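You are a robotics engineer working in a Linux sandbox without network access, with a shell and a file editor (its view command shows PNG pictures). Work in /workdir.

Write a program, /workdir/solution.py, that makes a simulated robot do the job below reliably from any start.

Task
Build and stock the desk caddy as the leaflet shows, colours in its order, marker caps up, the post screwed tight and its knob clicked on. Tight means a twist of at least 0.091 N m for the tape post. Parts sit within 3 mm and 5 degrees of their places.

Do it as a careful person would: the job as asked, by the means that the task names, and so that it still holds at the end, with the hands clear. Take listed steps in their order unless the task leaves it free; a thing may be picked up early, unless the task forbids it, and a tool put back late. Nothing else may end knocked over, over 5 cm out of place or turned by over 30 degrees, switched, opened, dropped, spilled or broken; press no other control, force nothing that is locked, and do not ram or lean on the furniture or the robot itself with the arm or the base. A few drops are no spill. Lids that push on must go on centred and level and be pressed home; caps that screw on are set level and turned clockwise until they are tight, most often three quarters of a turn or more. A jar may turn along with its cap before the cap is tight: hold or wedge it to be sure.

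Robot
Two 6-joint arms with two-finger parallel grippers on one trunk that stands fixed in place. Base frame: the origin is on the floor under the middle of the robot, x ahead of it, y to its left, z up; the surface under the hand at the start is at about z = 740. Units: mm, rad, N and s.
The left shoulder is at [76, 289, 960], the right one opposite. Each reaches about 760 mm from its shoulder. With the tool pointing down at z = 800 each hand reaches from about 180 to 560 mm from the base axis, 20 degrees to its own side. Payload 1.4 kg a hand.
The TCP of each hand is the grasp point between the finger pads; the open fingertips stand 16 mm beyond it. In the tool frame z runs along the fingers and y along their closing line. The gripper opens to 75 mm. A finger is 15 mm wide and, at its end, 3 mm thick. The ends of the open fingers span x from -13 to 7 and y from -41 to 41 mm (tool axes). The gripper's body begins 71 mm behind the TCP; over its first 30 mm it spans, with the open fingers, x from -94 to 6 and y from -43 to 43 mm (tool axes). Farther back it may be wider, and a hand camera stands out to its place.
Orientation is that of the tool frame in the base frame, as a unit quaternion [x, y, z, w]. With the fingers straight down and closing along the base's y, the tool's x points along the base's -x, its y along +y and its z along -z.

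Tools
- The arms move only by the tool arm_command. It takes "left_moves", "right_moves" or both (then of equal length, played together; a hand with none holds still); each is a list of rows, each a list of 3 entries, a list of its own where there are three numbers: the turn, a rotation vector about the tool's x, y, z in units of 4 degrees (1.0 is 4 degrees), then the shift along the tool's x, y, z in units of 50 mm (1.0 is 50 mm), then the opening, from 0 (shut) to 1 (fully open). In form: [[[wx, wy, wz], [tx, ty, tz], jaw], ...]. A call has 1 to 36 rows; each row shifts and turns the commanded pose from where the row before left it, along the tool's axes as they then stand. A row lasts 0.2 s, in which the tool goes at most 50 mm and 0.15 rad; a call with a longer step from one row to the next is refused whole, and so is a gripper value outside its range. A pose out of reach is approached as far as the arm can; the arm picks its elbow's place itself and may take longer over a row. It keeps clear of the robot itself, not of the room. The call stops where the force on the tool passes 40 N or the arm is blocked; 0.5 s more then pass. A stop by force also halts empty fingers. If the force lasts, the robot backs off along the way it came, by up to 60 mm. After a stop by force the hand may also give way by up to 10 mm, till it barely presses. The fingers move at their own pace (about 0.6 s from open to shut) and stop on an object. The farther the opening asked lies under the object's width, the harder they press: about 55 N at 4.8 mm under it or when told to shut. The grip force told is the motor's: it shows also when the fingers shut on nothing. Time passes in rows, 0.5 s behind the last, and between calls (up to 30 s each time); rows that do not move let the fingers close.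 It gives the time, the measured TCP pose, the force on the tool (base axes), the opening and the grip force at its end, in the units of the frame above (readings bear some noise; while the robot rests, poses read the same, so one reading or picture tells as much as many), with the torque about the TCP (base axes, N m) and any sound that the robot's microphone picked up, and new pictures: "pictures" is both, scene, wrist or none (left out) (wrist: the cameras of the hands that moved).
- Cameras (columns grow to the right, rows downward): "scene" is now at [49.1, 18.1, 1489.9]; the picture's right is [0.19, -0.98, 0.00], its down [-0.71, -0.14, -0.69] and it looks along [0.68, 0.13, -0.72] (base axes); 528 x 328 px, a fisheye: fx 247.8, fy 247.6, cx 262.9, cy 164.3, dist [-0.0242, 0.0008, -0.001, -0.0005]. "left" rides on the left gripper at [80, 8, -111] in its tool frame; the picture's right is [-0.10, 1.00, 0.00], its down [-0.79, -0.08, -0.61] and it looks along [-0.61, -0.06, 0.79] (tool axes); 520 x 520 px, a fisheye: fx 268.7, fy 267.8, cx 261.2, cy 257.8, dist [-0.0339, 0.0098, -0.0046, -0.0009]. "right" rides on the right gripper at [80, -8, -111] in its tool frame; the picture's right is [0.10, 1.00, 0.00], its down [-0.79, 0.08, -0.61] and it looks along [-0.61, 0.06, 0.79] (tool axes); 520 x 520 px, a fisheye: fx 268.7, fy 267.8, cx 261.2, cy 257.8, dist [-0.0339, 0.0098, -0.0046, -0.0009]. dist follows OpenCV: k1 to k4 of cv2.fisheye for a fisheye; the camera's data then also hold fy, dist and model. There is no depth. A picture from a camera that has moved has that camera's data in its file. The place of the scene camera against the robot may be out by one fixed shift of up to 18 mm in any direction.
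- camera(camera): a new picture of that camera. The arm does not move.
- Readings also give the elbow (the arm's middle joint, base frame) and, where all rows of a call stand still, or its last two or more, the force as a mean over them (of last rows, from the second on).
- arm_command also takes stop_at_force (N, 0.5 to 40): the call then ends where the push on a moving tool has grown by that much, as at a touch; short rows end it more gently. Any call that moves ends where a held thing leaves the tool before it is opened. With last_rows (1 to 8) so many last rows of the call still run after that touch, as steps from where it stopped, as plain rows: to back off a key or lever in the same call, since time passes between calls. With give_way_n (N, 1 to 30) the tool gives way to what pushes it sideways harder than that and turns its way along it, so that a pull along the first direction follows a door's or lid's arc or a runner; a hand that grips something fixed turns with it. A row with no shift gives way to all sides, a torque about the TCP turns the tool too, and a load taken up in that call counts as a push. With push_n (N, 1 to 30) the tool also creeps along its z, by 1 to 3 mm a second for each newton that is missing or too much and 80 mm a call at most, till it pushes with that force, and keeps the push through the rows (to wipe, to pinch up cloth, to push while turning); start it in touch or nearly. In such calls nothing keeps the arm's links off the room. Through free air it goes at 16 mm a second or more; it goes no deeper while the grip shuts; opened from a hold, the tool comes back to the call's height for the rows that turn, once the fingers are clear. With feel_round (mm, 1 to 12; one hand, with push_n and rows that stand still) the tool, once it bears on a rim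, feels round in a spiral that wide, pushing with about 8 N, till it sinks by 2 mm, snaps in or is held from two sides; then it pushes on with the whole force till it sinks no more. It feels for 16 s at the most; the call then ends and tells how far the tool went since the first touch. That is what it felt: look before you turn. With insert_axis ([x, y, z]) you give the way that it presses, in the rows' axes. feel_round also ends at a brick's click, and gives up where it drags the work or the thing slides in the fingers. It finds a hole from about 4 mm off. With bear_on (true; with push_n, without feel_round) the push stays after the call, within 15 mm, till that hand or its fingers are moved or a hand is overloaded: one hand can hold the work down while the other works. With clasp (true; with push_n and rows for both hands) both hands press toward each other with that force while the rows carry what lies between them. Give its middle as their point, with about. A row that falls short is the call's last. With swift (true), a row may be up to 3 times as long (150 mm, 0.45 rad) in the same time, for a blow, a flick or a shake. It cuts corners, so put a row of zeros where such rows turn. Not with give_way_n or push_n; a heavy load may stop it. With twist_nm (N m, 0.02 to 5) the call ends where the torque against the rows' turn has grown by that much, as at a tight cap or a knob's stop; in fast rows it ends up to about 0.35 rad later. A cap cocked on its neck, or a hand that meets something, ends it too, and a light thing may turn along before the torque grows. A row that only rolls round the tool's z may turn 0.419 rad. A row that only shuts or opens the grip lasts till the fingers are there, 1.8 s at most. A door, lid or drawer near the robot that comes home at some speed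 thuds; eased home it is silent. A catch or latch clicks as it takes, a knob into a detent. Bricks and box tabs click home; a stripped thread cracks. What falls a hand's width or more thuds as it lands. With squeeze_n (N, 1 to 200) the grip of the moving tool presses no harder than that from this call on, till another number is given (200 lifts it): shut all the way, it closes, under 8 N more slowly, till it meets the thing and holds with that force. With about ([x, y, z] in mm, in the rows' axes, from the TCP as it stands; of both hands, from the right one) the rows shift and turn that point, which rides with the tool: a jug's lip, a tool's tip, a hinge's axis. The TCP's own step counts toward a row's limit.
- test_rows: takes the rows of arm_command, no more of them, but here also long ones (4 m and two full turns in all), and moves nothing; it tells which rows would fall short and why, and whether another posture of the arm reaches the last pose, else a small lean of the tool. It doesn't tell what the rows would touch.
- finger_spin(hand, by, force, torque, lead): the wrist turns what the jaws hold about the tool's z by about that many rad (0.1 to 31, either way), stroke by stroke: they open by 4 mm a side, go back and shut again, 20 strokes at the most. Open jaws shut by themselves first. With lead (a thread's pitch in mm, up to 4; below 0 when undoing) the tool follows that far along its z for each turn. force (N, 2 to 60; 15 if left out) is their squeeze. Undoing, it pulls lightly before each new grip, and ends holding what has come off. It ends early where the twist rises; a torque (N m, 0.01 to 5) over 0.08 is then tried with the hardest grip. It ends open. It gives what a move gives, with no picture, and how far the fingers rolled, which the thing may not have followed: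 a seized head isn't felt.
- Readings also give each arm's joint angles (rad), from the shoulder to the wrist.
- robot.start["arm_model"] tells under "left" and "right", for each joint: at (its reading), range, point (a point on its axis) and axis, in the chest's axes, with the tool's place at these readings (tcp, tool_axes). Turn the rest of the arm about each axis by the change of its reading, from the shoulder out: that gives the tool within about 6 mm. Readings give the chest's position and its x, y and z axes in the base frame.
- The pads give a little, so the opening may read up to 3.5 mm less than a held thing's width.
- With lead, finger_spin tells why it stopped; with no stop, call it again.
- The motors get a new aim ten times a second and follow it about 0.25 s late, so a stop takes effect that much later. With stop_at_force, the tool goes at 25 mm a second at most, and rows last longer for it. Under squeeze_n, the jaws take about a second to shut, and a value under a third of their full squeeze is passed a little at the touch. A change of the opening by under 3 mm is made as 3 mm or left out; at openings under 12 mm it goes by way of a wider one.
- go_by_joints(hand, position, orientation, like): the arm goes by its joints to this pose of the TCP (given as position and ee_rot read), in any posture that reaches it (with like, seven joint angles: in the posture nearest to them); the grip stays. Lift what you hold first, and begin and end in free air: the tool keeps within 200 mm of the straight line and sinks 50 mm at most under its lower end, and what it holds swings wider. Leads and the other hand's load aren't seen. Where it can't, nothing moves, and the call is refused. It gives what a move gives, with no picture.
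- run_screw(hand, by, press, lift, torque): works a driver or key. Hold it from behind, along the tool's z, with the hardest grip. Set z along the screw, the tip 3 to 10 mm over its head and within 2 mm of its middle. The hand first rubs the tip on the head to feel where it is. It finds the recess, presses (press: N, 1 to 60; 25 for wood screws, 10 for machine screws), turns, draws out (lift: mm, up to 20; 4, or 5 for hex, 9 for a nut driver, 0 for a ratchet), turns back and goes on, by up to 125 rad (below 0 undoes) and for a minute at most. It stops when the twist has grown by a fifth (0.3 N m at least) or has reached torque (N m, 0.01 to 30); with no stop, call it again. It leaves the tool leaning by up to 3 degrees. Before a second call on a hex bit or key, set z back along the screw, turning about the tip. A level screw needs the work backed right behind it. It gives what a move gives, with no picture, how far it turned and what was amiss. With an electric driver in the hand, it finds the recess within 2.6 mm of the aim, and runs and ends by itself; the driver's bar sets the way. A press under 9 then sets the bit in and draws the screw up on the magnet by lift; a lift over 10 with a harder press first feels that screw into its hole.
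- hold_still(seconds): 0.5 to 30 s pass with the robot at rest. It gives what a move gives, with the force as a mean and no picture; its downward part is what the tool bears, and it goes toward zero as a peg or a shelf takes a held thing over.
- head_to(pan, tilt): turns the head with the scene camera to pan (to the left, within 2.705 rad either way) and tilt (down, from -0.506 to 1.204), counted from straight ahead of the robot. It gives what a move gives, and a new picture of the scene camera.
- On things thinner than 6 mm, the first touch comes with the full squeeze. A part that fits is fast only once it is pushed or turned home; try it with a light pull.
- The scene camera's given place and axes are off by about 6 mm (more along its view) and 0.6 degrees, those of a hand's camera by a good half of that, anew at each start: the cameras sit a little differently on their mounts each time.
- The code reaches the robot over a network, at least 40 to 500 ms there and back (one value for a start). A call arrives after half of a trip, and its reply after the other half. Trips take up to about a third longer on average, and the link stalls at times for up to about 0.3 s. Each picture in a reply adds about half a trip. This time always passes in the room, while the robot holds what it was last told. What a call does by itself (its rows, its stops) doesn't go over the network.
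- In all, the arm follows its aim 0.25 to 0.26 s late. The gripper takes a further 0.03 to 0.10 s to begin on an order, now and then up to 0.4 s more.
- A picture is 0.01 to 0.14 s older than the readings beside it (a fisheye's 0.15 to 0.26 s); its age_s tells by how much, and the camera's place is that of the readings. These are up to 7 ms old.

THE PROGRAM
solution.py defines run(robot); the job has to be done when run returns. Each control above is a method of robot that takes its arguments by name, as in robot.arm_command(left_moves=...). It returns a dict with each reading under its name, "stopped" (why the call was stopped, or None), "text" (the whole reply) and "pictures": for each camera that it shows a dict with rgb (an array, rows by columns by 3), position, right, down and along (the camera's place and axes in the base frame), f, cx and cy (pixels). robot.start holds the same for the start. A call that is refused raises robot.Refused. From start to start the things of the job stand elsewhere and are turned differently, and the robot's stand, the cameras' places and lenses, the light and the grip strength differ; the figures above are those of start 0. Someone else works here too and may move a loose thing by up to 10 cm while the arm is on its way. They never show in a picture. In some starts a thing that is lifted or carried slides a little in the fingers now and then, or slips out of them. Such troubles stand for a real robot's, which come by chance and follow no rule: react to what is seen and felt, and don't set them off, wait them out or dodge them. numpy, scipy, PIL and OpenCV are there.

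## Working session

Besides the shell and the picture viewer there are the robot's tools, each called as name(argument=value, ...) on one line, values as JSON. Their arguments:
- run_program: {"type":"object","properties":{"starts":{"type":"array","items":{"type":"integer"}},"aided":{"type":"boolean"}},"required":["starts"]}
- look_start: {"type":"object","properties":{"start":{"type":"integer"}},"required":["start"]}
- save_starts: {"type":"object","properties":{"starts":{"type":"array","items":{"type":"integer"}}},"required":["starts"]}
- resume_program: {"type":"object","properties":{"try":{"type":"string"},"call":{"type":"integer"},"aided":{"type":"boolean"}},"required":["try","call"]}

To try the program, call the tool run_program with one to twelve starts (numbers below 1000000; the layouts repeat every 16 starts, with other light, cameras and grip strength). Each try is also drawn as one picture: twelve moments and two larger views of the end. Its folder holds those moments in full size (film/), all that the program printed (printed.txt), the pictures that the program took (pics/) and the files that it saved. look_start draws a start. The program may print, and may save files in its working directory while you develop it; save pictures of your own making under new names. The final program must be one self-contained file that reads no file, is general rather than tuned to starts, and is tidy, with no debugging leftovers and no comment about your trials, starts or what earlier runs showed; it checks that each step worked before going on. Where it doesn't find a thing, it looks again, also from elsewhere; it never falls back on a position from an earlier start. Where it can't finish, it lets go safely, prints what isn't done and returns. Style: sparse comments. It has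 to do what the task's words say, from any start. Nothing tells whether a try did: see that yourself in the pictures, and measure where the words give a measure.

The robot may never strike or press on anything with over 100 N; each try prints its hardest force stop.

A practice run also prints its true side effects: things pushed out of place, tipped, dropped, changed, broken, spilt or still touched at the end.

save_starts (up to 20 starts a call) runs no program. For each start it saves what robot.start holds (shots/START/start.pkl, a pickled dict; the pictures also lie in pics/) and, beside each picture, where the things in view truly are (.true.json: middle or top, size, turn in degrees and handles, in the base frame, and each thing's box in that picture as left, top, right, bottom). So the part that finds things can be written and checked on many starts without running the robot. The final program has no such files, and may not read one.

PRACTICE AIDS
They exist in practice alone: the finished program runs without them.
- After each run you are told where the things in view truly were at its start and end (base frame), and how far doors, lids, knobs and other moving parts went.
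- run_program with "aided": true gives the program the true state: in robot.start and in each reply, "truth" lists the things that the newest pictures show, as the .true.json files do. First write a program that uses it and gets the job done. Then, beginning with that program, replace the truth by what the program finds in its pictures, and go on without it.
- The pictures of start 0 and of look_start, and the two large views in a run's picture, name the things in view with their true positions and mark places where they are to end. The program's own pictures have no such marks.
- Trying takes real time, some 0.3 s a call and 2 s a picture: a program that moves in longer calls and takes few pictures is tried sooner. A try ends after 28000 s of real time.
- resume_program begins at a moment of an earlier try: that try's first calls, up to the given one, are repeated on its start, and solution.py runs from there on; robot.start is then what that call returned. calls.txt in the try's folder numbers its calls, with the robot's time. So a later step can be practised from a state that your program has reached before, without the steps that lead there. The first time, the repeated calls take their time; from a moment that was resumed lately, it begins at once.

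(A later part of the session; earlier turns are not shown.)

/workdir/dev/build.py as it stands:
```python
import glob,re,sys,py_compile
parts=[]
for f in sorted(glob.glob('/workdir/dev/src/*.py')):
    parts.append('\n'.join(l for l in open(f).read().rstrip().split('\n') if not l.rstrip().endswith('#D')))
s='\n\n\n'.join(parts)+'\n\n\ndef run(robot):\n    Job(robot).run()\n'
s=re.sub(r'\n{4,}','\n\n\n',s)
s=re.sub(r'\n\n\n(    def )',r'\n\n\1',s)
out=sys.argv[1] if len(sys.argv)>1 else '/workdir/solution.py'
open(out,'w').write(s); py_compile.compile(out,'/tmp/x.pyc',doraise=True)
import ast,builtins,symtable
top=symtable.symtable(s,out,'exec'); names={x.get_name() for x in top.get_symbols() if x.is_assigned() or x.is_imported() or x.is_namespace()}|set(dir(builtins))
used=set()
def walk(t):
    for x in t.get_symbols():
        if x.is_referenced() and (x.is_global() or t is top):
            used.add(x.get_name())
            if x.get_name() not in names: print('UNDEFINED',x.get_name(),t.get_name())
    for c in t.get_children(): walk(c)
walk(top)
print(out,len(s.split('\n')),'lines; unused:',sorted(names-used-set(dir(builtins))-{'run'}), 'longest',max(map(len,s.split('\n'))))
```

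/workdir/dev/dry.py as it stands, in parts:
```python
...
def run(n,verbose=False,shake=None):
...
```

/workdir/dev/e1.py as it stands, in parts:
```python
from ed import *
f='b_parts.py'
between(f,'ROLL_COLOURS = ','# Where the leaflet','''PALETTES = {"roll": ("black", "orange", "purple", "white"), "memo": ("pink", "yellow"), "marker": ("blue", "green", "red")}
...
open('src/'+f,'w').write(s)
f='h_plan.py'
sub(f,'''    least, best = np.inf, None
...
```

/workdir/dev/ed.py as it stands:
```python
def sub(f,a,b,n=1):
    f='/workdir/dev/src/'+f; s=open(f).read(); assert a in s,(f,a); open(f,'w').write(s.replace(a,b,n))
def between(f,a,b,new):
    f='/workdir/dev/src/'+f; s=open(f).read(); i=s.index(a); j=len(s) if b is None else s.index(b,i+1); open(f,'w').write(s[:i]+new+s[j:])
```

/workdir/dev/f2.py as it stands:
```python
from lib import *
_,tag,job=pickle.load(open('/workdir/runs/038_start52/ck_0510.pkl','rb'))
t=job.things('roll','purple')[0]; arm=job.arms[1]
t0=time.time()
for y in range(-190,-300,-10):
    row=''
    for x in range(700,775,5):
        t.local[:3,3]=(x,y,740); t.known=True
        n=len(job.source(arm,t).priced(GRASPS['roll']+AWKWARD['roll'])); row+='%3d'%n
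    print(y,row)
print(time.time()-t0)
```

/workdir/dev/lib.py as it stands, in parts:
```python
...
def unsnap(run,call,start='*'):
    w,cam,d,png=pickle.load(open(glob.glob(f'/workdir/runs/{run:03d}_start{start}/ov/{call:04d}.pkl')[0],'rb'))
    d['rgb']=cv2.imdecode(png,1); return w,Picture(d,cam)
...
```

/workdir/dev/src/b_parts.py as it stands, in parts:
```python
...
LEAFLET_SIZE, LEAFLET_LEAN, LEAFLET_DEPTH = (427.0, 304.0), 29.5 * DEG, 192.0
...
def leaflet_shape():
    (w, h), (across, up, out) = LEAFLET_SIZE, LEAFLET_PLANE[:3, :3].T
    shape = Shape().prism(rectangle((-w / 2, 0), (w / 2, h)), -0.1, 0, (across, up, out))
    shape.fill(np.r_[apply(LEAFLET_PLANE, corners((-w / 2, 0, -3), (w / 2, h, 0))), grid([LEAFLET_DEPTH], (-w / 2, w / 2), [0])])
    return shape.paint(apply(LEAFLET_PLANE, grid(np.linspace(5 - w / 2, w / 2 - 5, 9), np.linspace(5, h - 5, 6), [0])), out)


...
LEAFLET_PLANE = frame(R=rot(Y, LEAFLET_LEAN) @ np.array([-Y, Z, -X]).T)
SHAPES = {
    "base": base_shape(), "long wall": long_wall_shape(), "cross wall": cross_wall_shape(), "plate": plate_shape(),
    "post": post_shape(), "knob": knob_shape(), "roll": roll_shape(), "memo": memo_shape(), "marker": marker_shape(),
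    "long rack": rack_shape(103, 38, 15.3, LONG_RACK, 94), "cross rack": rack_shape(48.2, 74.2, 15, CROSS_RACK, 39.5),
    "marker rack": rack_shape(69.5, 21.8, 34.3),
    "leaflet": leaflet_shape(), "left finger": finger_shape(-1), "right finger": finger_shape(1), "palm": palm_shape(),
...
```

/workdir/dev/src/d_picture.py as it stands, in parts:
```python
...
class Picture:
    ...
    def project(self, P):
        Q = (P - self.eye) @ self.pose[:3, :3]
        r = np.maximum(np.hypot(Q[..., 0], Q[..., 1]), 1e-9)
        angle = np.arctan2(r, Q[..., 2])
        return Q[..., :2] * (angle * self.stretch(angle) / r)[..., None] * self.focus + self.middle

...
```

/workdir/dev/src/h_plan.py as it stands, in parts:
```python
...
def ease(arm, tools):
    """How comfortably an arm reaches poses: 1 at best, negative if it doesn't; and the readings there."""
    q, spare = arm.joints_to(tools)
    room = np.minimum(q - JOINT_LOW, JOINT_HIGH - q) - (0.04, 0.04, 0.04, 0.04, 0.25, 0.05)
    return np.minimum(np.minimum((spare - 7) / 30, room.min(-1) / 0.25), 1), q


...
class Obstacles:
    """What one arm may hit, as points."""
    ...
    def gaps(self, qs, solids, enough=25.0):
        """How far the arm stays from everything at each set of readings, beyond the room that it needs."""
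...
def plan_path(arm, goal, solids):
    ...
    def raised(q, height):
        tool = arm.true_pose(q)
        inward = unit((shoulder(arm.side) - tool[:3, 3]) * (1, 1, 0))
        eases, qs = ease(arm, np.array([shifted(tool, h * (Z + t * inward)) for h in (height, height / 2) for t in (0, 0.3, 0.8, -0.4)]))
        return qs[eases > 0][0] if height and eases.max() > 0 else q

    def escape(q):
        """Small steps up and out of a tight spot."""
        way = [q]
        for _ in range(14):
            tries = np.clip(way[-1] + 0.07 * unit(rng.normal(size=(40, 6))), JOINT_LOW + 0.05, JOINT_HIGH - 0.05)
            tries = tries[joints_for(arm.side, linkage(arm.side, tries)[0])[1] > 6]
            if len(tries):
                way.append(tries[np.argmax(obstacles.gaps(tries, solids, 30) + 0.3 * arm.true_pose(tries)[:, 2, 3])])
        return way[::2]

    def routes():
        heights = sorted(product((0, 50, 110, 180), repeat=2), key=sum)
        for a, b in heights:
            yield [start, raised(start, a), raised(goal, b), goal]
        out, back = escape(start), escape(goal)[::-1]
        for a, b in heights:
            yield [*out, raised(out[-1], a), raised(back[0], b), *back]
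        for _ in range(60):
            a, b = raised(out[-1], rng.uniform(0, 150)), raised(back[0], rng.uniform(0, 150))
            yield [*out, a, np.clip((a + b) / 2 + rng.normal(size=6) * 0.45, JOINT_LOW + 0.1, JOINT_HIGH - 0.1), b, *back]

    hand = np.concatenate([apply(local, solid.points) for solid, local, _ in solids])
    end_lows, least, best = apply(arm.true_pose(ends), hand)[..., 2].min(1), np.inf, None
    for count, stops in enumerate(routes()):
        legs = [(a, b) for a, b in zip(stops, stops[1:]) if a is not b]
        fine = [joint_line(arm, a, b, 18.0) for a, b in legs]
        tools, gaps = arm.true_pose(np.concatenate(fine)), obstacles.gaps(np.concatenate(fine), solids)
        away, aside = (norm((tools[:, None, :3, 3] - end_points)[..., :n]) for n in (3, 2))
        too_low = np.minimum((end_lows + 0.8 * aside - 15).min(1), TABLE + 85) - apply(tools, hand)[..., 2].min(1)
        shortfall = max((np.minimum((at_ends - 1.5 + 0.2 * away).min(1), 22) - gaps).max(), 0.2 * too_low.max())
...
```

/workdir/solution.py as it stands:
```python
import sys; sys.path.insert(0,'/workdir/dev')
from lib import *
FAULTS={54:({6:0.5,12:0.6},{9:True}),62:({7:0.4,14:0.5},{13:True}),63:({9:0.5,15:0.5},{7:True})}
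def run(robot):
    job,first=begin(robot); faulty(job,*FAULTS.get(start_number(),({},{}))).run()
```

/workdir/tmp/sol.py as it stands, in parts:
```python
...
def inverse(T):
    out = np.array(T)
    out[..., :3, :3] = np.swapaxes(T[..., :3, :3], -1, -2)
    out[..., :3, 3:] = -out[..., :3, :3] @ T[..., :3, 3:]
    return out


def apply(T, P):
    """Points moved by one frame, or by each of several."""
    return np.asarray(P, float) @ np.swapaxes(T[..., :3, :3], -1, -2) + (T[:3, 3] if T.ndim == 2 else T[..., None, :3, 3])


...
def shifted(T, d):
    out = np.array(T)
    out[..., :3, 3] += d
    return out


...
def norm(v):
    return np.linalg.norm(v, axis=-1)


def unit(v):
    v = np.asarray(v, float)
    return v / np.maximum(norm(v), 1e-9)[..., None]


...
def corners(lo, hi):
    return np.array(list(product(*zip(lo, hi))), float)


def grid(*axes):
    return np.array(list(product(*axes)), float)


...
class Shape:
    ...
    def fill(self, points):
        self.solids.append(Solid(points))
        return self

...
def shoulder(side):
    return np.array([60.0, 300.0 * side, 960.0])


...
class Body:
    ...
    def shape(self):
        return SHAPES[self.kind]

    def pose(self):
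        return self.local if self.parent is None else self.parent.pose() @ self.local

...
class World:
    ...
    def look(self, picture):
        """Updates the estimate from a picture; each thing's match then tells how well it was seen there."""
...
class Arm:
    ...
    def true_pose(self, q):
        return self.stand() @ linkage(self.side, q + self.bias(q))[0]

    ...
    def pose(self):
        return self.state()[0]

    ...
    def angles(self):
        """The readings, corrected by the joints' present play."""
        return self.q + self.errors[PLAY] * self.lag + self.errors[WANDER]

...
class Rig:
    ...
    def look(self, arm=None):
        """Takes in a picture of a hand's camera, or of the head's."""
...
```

View /workdir/tmp/a.png

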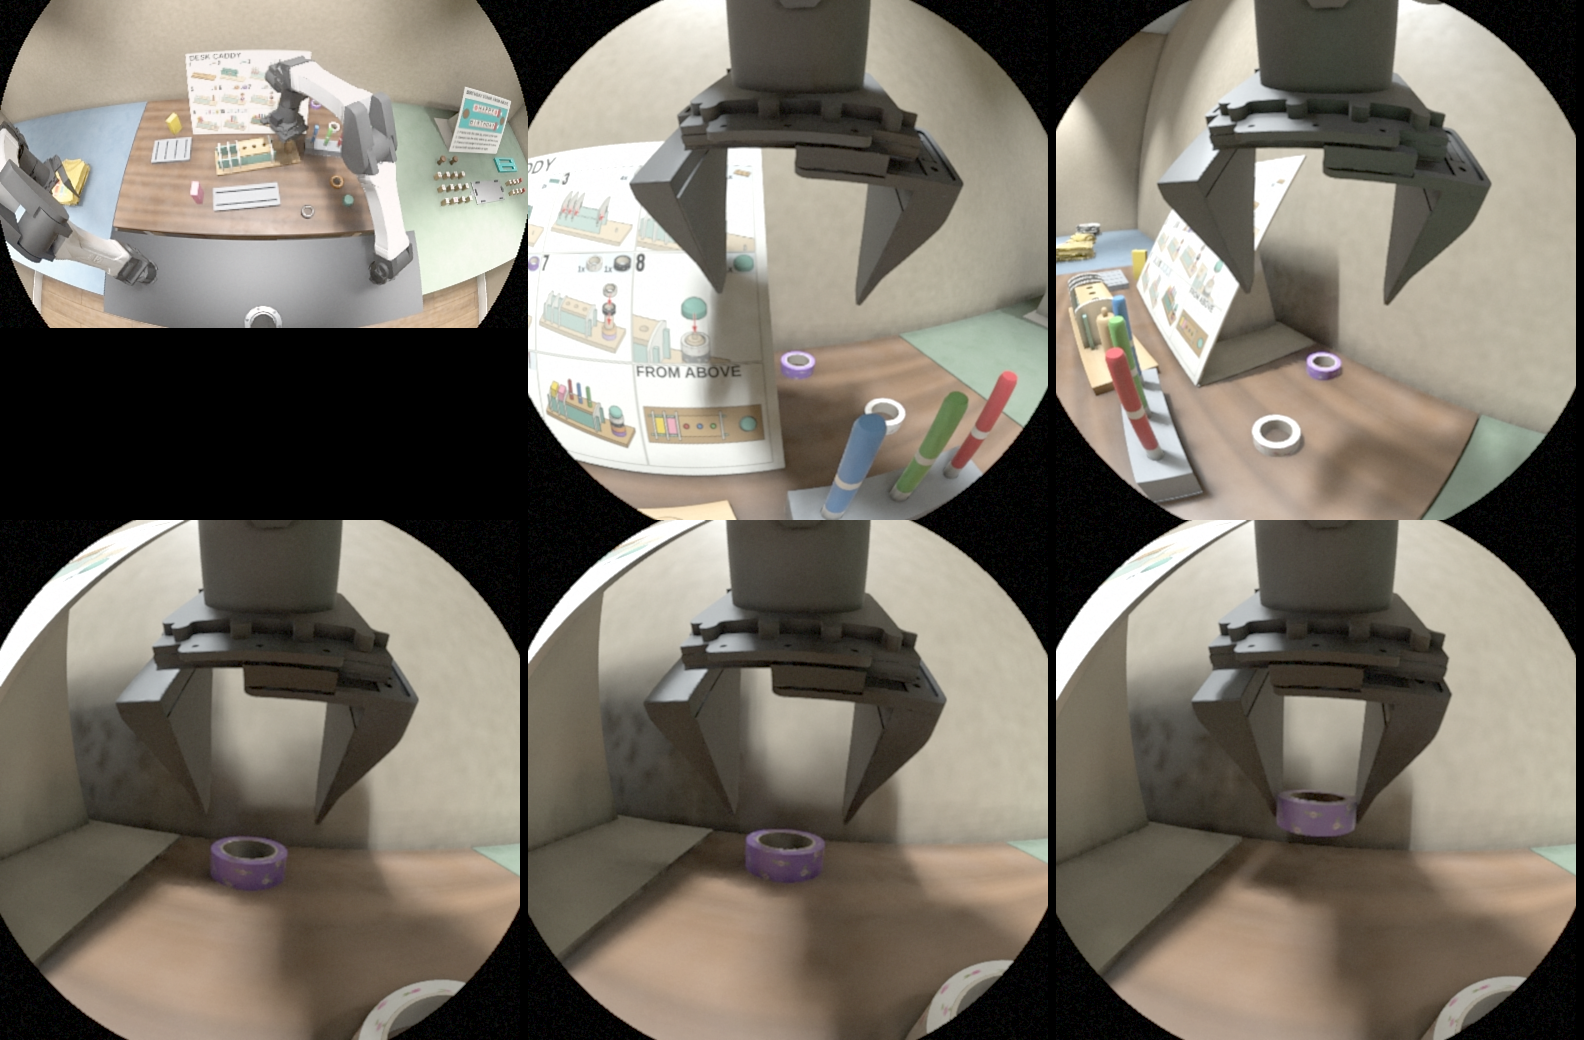

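```bash
cd /workdir/dev; export OMP_NUM_THREADS=1; sed -n 1,132p src/d_picture.py | grep -n "def \|class " ; cat > f4.py <<'E'
from lib import *
for c,pts in((556,[(85,302),(180,315),(0,345),(0,440)]),(558,[(92,298),(184,310)]),(520,[(222,322),(262,340),(142,385),(175,340)])):
    w,pic=unsnap(38,c,52); w.look(pic); L=[t for t in w.things if t.kind=='leaflet'][0].pose()
    for u in pts:
        uv=np.array([519-u[0],519-u[1]],float)
        G=grid(np.arange(500,850,1.0),np.arange(-300,100,1.0),[741.0]); i=np.argmin(norm(pic.project(G)-uv)); print(c,u,G[i],apply(inverse(L),G[i]))
E
python f4.py
```

```text
16:def colour_chances(colour):
24:    def chance(pale, deep, lights):
33:class Picture:
36:    def __init__(self, data, camera):
45:    def aim(self, pose=None):
49:    def stretch(self, angle):
54:    def project(self, P):
60:    def rays(self, uv):
67:    def flow(self, P):
73:    def covers(self, uv):
76:    def index(self, uv):
81:    def ridges(self):
91:    def palette(self):
97:    def darkness(self):
102:    def chances(self, colour, pixels=np.s_[:]):
106:    def likeness(self, colour, uv):
109:    def colour_at(self, uv):
112:    def ridge_at(self, uv, normals):
116:    def edges_near(self, uv, normals, reach):
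556 (85, 302) [766. -69. 741.] [ 179.93 -122.21    0.72]
556 (180, 315) [ 775. -157.  741.] [ 188.11 -210.29    1.27]
556 (0, 345) [664. -79. 741.] [  77.85 -131.25    0.23]
556 (0, 440) [ 615. -145.  741.] [  28.23 -196.79    0.34]
558 (92, 298) [768. -74. 741.] [ 181.89 -127.22    0.76]
558 (184, 310) [ 775. -157.  741.] [ 188.11 -210.28    1.27]
520 (222, 322) [774. -67. 741.] [ 187.88 -120.16    0.84]
520 (262, 340) [ 784. -154.  741.] [ 197.1  -207.24    1.4 ]
520 (142, 385) [ 587. -153.  741.] [   0.12 -204.47    0.3 ]
520 (175, 340) [675. -78. 741.] [  88.79 -130.27    0.35]
```

```bash
cd /workdir/dev; export OMP_NUM_THREADS=1; cat > _e.py <<'E'
from ed import *
sub('b_parts.py','''    shape.fill(np.r_[apply(LEAFLET_PLANE, corners((-w / 2, 0, -3), (w / 2, h, 0))), grid([LEAFLET_DEPTH], (-w / 2, w / 2), [0])])
''','''    shape.fill(apply(LEAFLET_PLANE, corners((-w / 2, 0, -4), (w / 2, h, 0)))).fill(corners((2, -w / 2, 0), (LEAFLET_DEPTH, w / 2, 3)))
    shape.fill(np.r_[apply(LEAFLET_PLANE, grid((-w / 3, w / 3), (0, h), [-2])), grid([LEAFLET_DEPTH], (-w / 3, w / 3), [0])])
''')
E
python _e.py; sed -i 's/range(-190,-300,-10)/range(-180,-240,-10)/' f2.py; python f2.py; python -c "
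from lib import *
print(len(SHAPES['leaflet'].skin))"; cat dry.py dry16.sh
```

```text
-180   0  0  0  0  0  0  0  0  0  0  0  0  0  0  0
-190   0  0  0  0  1  2  1  1  1  0  0  0  0  0  0
-200   0  0  4  6  9  7  6  2  2  1  0  0  0  0  0
-210  11 20 20 17 15 13  9  3  1  1  1  0  0  0  0
-220  26 26 25 21 15 15 12  4  1  1  1  0  0  0  0
-230  27 27 25 21 15 15 13  7  3  1  1  0  0  0  0
33.11008667945862
17880
from lib import *
import lib,traceback
lib.record=lambda *a:None
class Mock:
    class Refused(Exception): pass
    def __init__(s,start):
        s.start=start; s.T={n:read_pose(start,n) for n in('left','right')}; s.w={'left':75.,'right':75.}; s.grip=10; s.rows=0; s.calls=0; s.hits=[]
    def reply(s):
        r={'stopped':None,'heard':'snap'}; s.calls+=1
        for n in s.T:
            r[n+'_position']=s.T[n][:3,3]; r[n+'_ee_rot']=Rotation.from_matrix(s.T[n][:3,:3]).as_quat(); r[n+'_gripper_width']=s.w[n]
            r[n+'_force']=r[n+'_wrist_torque']=(0,0,0.6); r[n+'_grip_force']=0
        return r
    def go_by_joints(s,hand,position,orientation):
        s.T[hand]=frame(position,Rotation.from_quat(orientation).as_matrix()); return s.reply()
    def arm_command(s,**k):
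        for n in s.T:
            for w,t,j in k.get(n+'_moves',[]):
                s.T[n]=s.T[n]@frame(np.array(t)*50,rot(np.array(w)*4*DEG,1.0)); s.w[n]=j*75 if j else s.grip; s.rows+=1
        return s.reply()
class Dry(Job):
    def look(s,arm=None): pass
    def sight(s,*a,**k): pass
    def check_seat(s,*a): pass
    def watch_load(s,*a): pass
    def shut_on(s,arm,thing,grasp): s.robot.grip=grasp.width-1; super().shut_on(arm,thing,grasp)
    def follow(s,arm,qs,free=True,newtons=0):
        e=ease(arm,arm.true_pose(np.array(qs)))[0].min()
        if e<-0.16: note('UNREACH',e,traceback.extract_stack()[-3].name); s.warn.append('U%.2f'%e)
        return super().follow(arm,qs,free,0)
def load(n,jitter=None):
    start=survey_log(16+n)[-1][2]; job=Dry(Mock(start)); job.warn=[]; w=job.world
    for a in job.arms:
        a.band=np.zeros(6); a.learn=lambda:None; a.errors[PLAY]=0
    L=pickle.load(open(f'../tmp/lay{n}.pkl','rb')); todo=list(w.things)
    for k,c,kn,p,l in L:
        t=next(t for t in todo if t.kind==k); todo.remove(t); t.colour=c if k in('roll','memo','marker') else t.colour; t.local=l; t.known=kn
    job.mind_wall(); job.screwed=5.0; return job
ORDER=dict(roll=("purple","orange","black","white"),memo=("yellow","pink"),marker=("red","blue","green"))
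lib.checkpoint=lambda *a:None
def run(n,verbose=False,shake=None):
    job=load(n); out=[]; t0=time.time(); LOG['f']=sys.stdout if verbose else None
    if shake: shake(job)
    plan=job.plan
    def logged(*a,**k):
        p=plan(*a,**k); out.append('%s%s%.1f/%d%s'%(p.thing.kind[:2],p.arm.name[0].upper(),p.score,np.degrees(np.arccos(-p.grasp.tool[2,2])),'*'*bool(p.stopover)+'H'*bool(p.takes))); return p
    job.plan=logged
    for arm in job.arms: job.step_aside(arm)
    job.steps=job.list_steps(ORDER)
    for i,step in enumerate(job.steps):
        try:
            job.take_step(i)
        except Trouble as e:
            out.append('!!%s!!'%str(e).replace('no hand can bring the','NO').replace("can't be had the right way",'LOOP')); t=next(t for t in job.things(step.kind,step.colour) if t not in job.placed.values())
            for a in job.arms:
                a.held=None; a.command=job.robot.T[a.name]=tool_pose(a.side,*ASIDE); a.read(job.robot.reply())
            t.put(job.base,step.site.local,np.zeros(6)); job.placed[i]=t
    try: job.check_caddy(); job.stand_clear()
    except Trouble as e: out.append('!!end %s'%e)
    print(n,'%.0fs'%(time.time()-t0),*[o for i,o in enumerate(out) if ('a' in sys.argv or o[0] in '!a' or '*' in o or float(o[3:].split('/')[0])<1.05) and '-3' not in o],*job.warn,flush=True)
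if __name__=='__main__':
    os.chdir('/workdir/dev')
    for n in sys.argv[1:]:
        if n.isdigit(): run(int(n),'v' in sys.argv)
export OMP_NUM_THREADS=1; cd /workdir/dev; (timeout 570 python dry.py $1 0 1 2 3 4 5 6 15 > ../tmp/o1 2>&1 &  timeout 570 python dry.py $1 7 8 9 10 11 12 13 14 > ../tmp/o2 2>&1; wait); cat ../tmp/o1 ../tmp/o2 | cut -c1-400
```

```bash
cd /workdir/dev; export OMP_NUM_THREADS=1; (timeout 280 python dry.py 4 8 > ../tmp/o1 2>&1 & timeout 280 python dry.py 11 7 > ../tmp/o2 2>&1; wait); cat ../tmp/o1 ../tmp/o2 | cut -c1-300; python build.py; mkdir -p old/src_039; cp src/* old/src_039/; cp ../solution.py old/solution_039.py; head -30 ../solution.py
```

```text
4 18s poR2.6/80* roR0.5/45
8 26s poR1.5/100* !!no free way for the right hand!!
11 9s loR1.0/50 plL1.0/19
7 19s loL0.7/50 crL2.6/10* plL0.4/19* poR1.2/119* meL1.9/0* meL1.0/50
UNDEFINED self top
/workdir/solution.py 2437 lines; unused: [] longest 181
"""Builds and stocks the desk caddy. Units: mm, rad, N."""
from collections import namedtuple
from contextlib import suppress
from copy import copy
from functools import cache, cached_property
from itertools import permutations, product

import cv2
import numpy as np
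from scipy.linalg import block_diag
from scipy.spatial import ConvexHull, cKDTree
from scipy.spatial.transform import Rotation

# ---------------------------------------------------------------- geometry

X, Y, Z = np.eye(3)
DEG = np.pi / 180


def rot(axis, angle):
    return cv2.Rodrigues(np.asarray(axis, float) * angle)[0]


def rotvec(R):
    return Rotation.from_matrix(R).as_rotvec()


def frame(p=(0, 0, 0), R=None):
    T = np.eye(4)
    T[:3, 3] = p
```

```bash
cd /workdir/dev; export OMP_NUM_THREADS=1; awk -F'[][]' '$2>=615 && $2<=640' ../runs/038_start56/log.txt | cut -c1-150; timeout 200 python dry.py 8 v | grep -B3 -A3 -E "plan white" | cut -c1-150
```

```text
[615]   sight white roll <e0.75 c0.93 s1.00 n106>
[616]    settle (2.9 -1.1 2.7)
[617]    settle (1.9 -1.0 -1.7)
[618]    settle (0.5 -0.6 -2.1)
[618]   at grasp (-1.3 0.8 1.7 0.0 0.1 0.0)
[619]   width 41.10 grip 10.80
[621]   held <e0.69 c0.78 s0.85 n90> width 41.10 (-1.8 0.0 4.4 0.0 -0.5 0.0)
[622] TROUBLE no free way for the right hand
[628]   sight base <e0.95 c0.52 s0.27 n169>
[628]   approach <e0.83 c0.92 s0.85 n90> (0.2 -0.4 12.7 -0.2 -0.2 0.3) grip (-2.0 0.1 4.8 0.0 -0.1 0.0)
[630]   sight base <e0.98 c0.45 s0.28 n171>
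[630]   approach <e0.83 c0.93 s0.85 n90> (1.0 -0.9 -2.5 -0.1 -0.6 0.1) grip (-2.0 0.1 4.8 0.0 0.2 0.0)
[631]   ready (0.8 -0.6 -1.0 -0.1 -0.3 0.0)
[632]   entry 20.20 (0.8 -0.0 12.6) (-1.5 -0.6 1.4)
[633]   down (1.0 0.8 1.7 0.5 0.1 -0.0) force (-2.1 -3.2 5.0)
[634]   seen (0.8 0.6 1.7 1.1 -0.2 0.1) force (-1.8 -2.3 4.5)
[638]   sight white roll <e0.84 c0.85 s1.00 n106>
[638]   released (-0.7 0.2 1.4 0.1 -0.2 -0.0)
[638] === checkpoint 12
[639] plan knob right 1.99 lean 0.00 (0.0 0.0 18.5) None 
[0] ODD {'heard': 'snap'}
[0] ODD {'heard': 'snap'}
[0]   released (0.0 0.0 0.0 0.0 0.0 0.0)
[0] plan white roll right 1.23 lean 45.00 (-4.9 0.0 18.4) None 
[0] ODD {'heard': 'snap'}
[0] plan knob right 2.00 lean 0.00 (0.0 0.0 18.0) None 
[0] ODD {'heard': 'snap'}
```

```bash
cd /workdir/dev; export OMP_NUM_THREADS=1; cat > f5.py <<'E'
from dry import *
import lib
orig=lib.plan_path
def pp(arm,goal,solids):
    p=orig(arm,goal,solids)
    if p is None:
        pickle.dump((arm.world,arm.name,goal),open('../tmp/pp.pkl','wb')) if 0 else None
        O=Obstacles(arm); st=arm.angles(); print('ends',O.gaps(np.array([st,goal]),solids), arm.true_pose(st)[:3,3],arm.true_pose(goal)[:3,3])
        for q in (st,goal):
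            T=arm.true_pose(q)
            for t in (0,0.3,0.8,-0.4):
                inward=unit((shoulder(arm.side)-T[:3,3])*(1,1,0))
                e,qs=ease(arm,np.array([shifted(T,h*(Z+t*inward)) for h in (0,10,20,35,50,80,110,180)]))
                print(t,e,O.gaps(qs,solids))
            print([round(O.gaps(q[None],[s],40.)[0],1) for s in solids])
    return p
lib.plan_path=pp
run(8)
E
timeout 200 python f5.py
```

```text
ends [18.78  5.68] [ 418.75 -136.73  838.14] [ 680.98 -255.18  786.45]
0 [ 1.    1.    1.    1.    1.    0.83  0.35 -1.18] [18.78 18.78 21.08 25.   25.   25.   25.   25.  ]
0.3 [ 1.    1.    1.    1.    1.    1.    0.7  -0.31] [18.78 17.3  18.5  23.9  25.   25.   25.   25.  ]
0.8 [1.  1.  1.  1.  1.  1.  1.  0.1] [18.78 14.84 18.5  25.   25.   25.   25.   25.  ]
-0.4 [ 1.    1.    1.    1.    1.    0.36 -0.6  -2.01] [18.78 16.85 18.5  25.   25.   25.   25.   25.  ]
[np.float64(18.8), np.float64(18.8), np.float64(23.7), np.float64(17.5), np.float64(18.8), np.float64(40.0), np.float64(31.4), np.float64(40.0), np.float64(40.0), np.float64(40.0), np.float64(40.0)]
0 [ 1.    1.    1.    1.    1.    1.    0.77 -0.04] [ 5.69  5.69  5.69  5.31  1.69 -4.66 -5.95  5.68]
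0.3 [1. 1. 1. 1. 1. 1. 1. 1.] [ 5.69  8.68  6.9   1.52 -3.22 -1.37 15.44 25.  ]
0.8 [1. 1. 1. 1. 1. 1. 1. 1.] [ 5.69  8.33  3.84 -3.59 -1.86  3.84 14.18 25.  ]
-0.4 [ 1.    1.    1.    0.83  0.56 -0.02 -0.64 -2.26] [  5.69   1.7   -2.29  -8.28 -14.26 -26.23 -26.32  -9.5 ]
[np.float64(14.4), np.float64(22.4), np.float64(5.7), np.float64(14.4), np.float64(15.7), np.float64(13.5), np.float64(11.7), np.float64(32.1), np.float64(32.1), np.float64(32.1), np.float64(31.4)]
8 27s poR1.5/100* !!no free way for the right hand!!
```

```bash
cd /workdir/dev; export OMP_NUM_THREADS=1; cat > _e.py <<'E'
from ed import *
sub('h_plan.py','def escape(q):','def escape(q, urge):')
sub('h_plan.py','+ 0.3 * arm.true_pose(tries)','+ urge * arm.true_pose(tries)')
between('h_plan.py','        out, back = escape(start), escape(goal)[::-1]','    hand = np.concatenate([apply(local, solid.points)','''        for urge in (0.3, 0.1, 0.03, 0.2):
            out, back = escape(start, urge), escape(goal, urge)[::-1]
            for a, b in heights:
                yield [*out, raised(out[-1], a), raised(back[0], b), *back]
            for _ in range(15):
                a, b = raised(out[-1], rng.uniform(0, 150)), raised(back[0], rng.uniform(0, 150))
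                yield [*out, a, np.clip((a + b) / 2 + rng.normal(size=6) * 0.45, JOINT_LOW + 0.1, JOINT_HIGH - 0.1), b, *back]

''')
E
cat ed.py; python _e.py; sed -n '/def routes/,/end_lows, least/p' src/h_plan.py; timeout 200 python f5.py
```

```text
def sub(f,a,b,n=1):
    f='/workdir/dev/src/'+f; s=open(f).read(); assert a in s,(f,a); open(f,'w').write(s.replace(a,b,n))
def between(f,a,b,new):
    f='/workdir/dev/src/'+f; s=open(f).read(); i=s.index(a); j=len(s) if b is None else s.index(b,i+1); open(f,'w').write(s[:i]+new+s[j:])
    def routes():
        heights = sorted(product((0, 50, 110, 180), repeat=2), key=sum)
        for a, b in heights:
            yield [start, raised(start, a), raised(goal, b), goal]
        for urge in (0.3, 0.1, 0.03, 0.2):
            out, back = escape(start, urge), escape(goal, urge)[::-1]
            for a, b in heights:
                yield [*out, raised(out[-1], a), raised(back[0], b), *back]
            for _ in range(15):
                a, b = raised(out[-1], rng.uniform(0, 150)), raised(back[0], rng.uniform(0, 150))
                yield [*out, a, np.clip((a + b) / 2 + rng.normal(size=6) * 0.45, JOINT_LOW + 0.1, JOINT_HIGH - 0.1), b, *back]

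    hand = np.concatenate([apply(local, solid.points) for solid, local, _ in solids])
    end_lows, least, best = apply(arm.true_pose(ends), hand)[..., 2].min(1), np.inf, None
8 31s poR1.5/100*
```

```bash
cd /workdir/dev; python build.py; cp src/* old/src_039/; cp ../solution.py old/solution_039.py
```

```text
UNDEFINED self top
/workdir/solution.py 2438 lines; unused: [] longest 181
```

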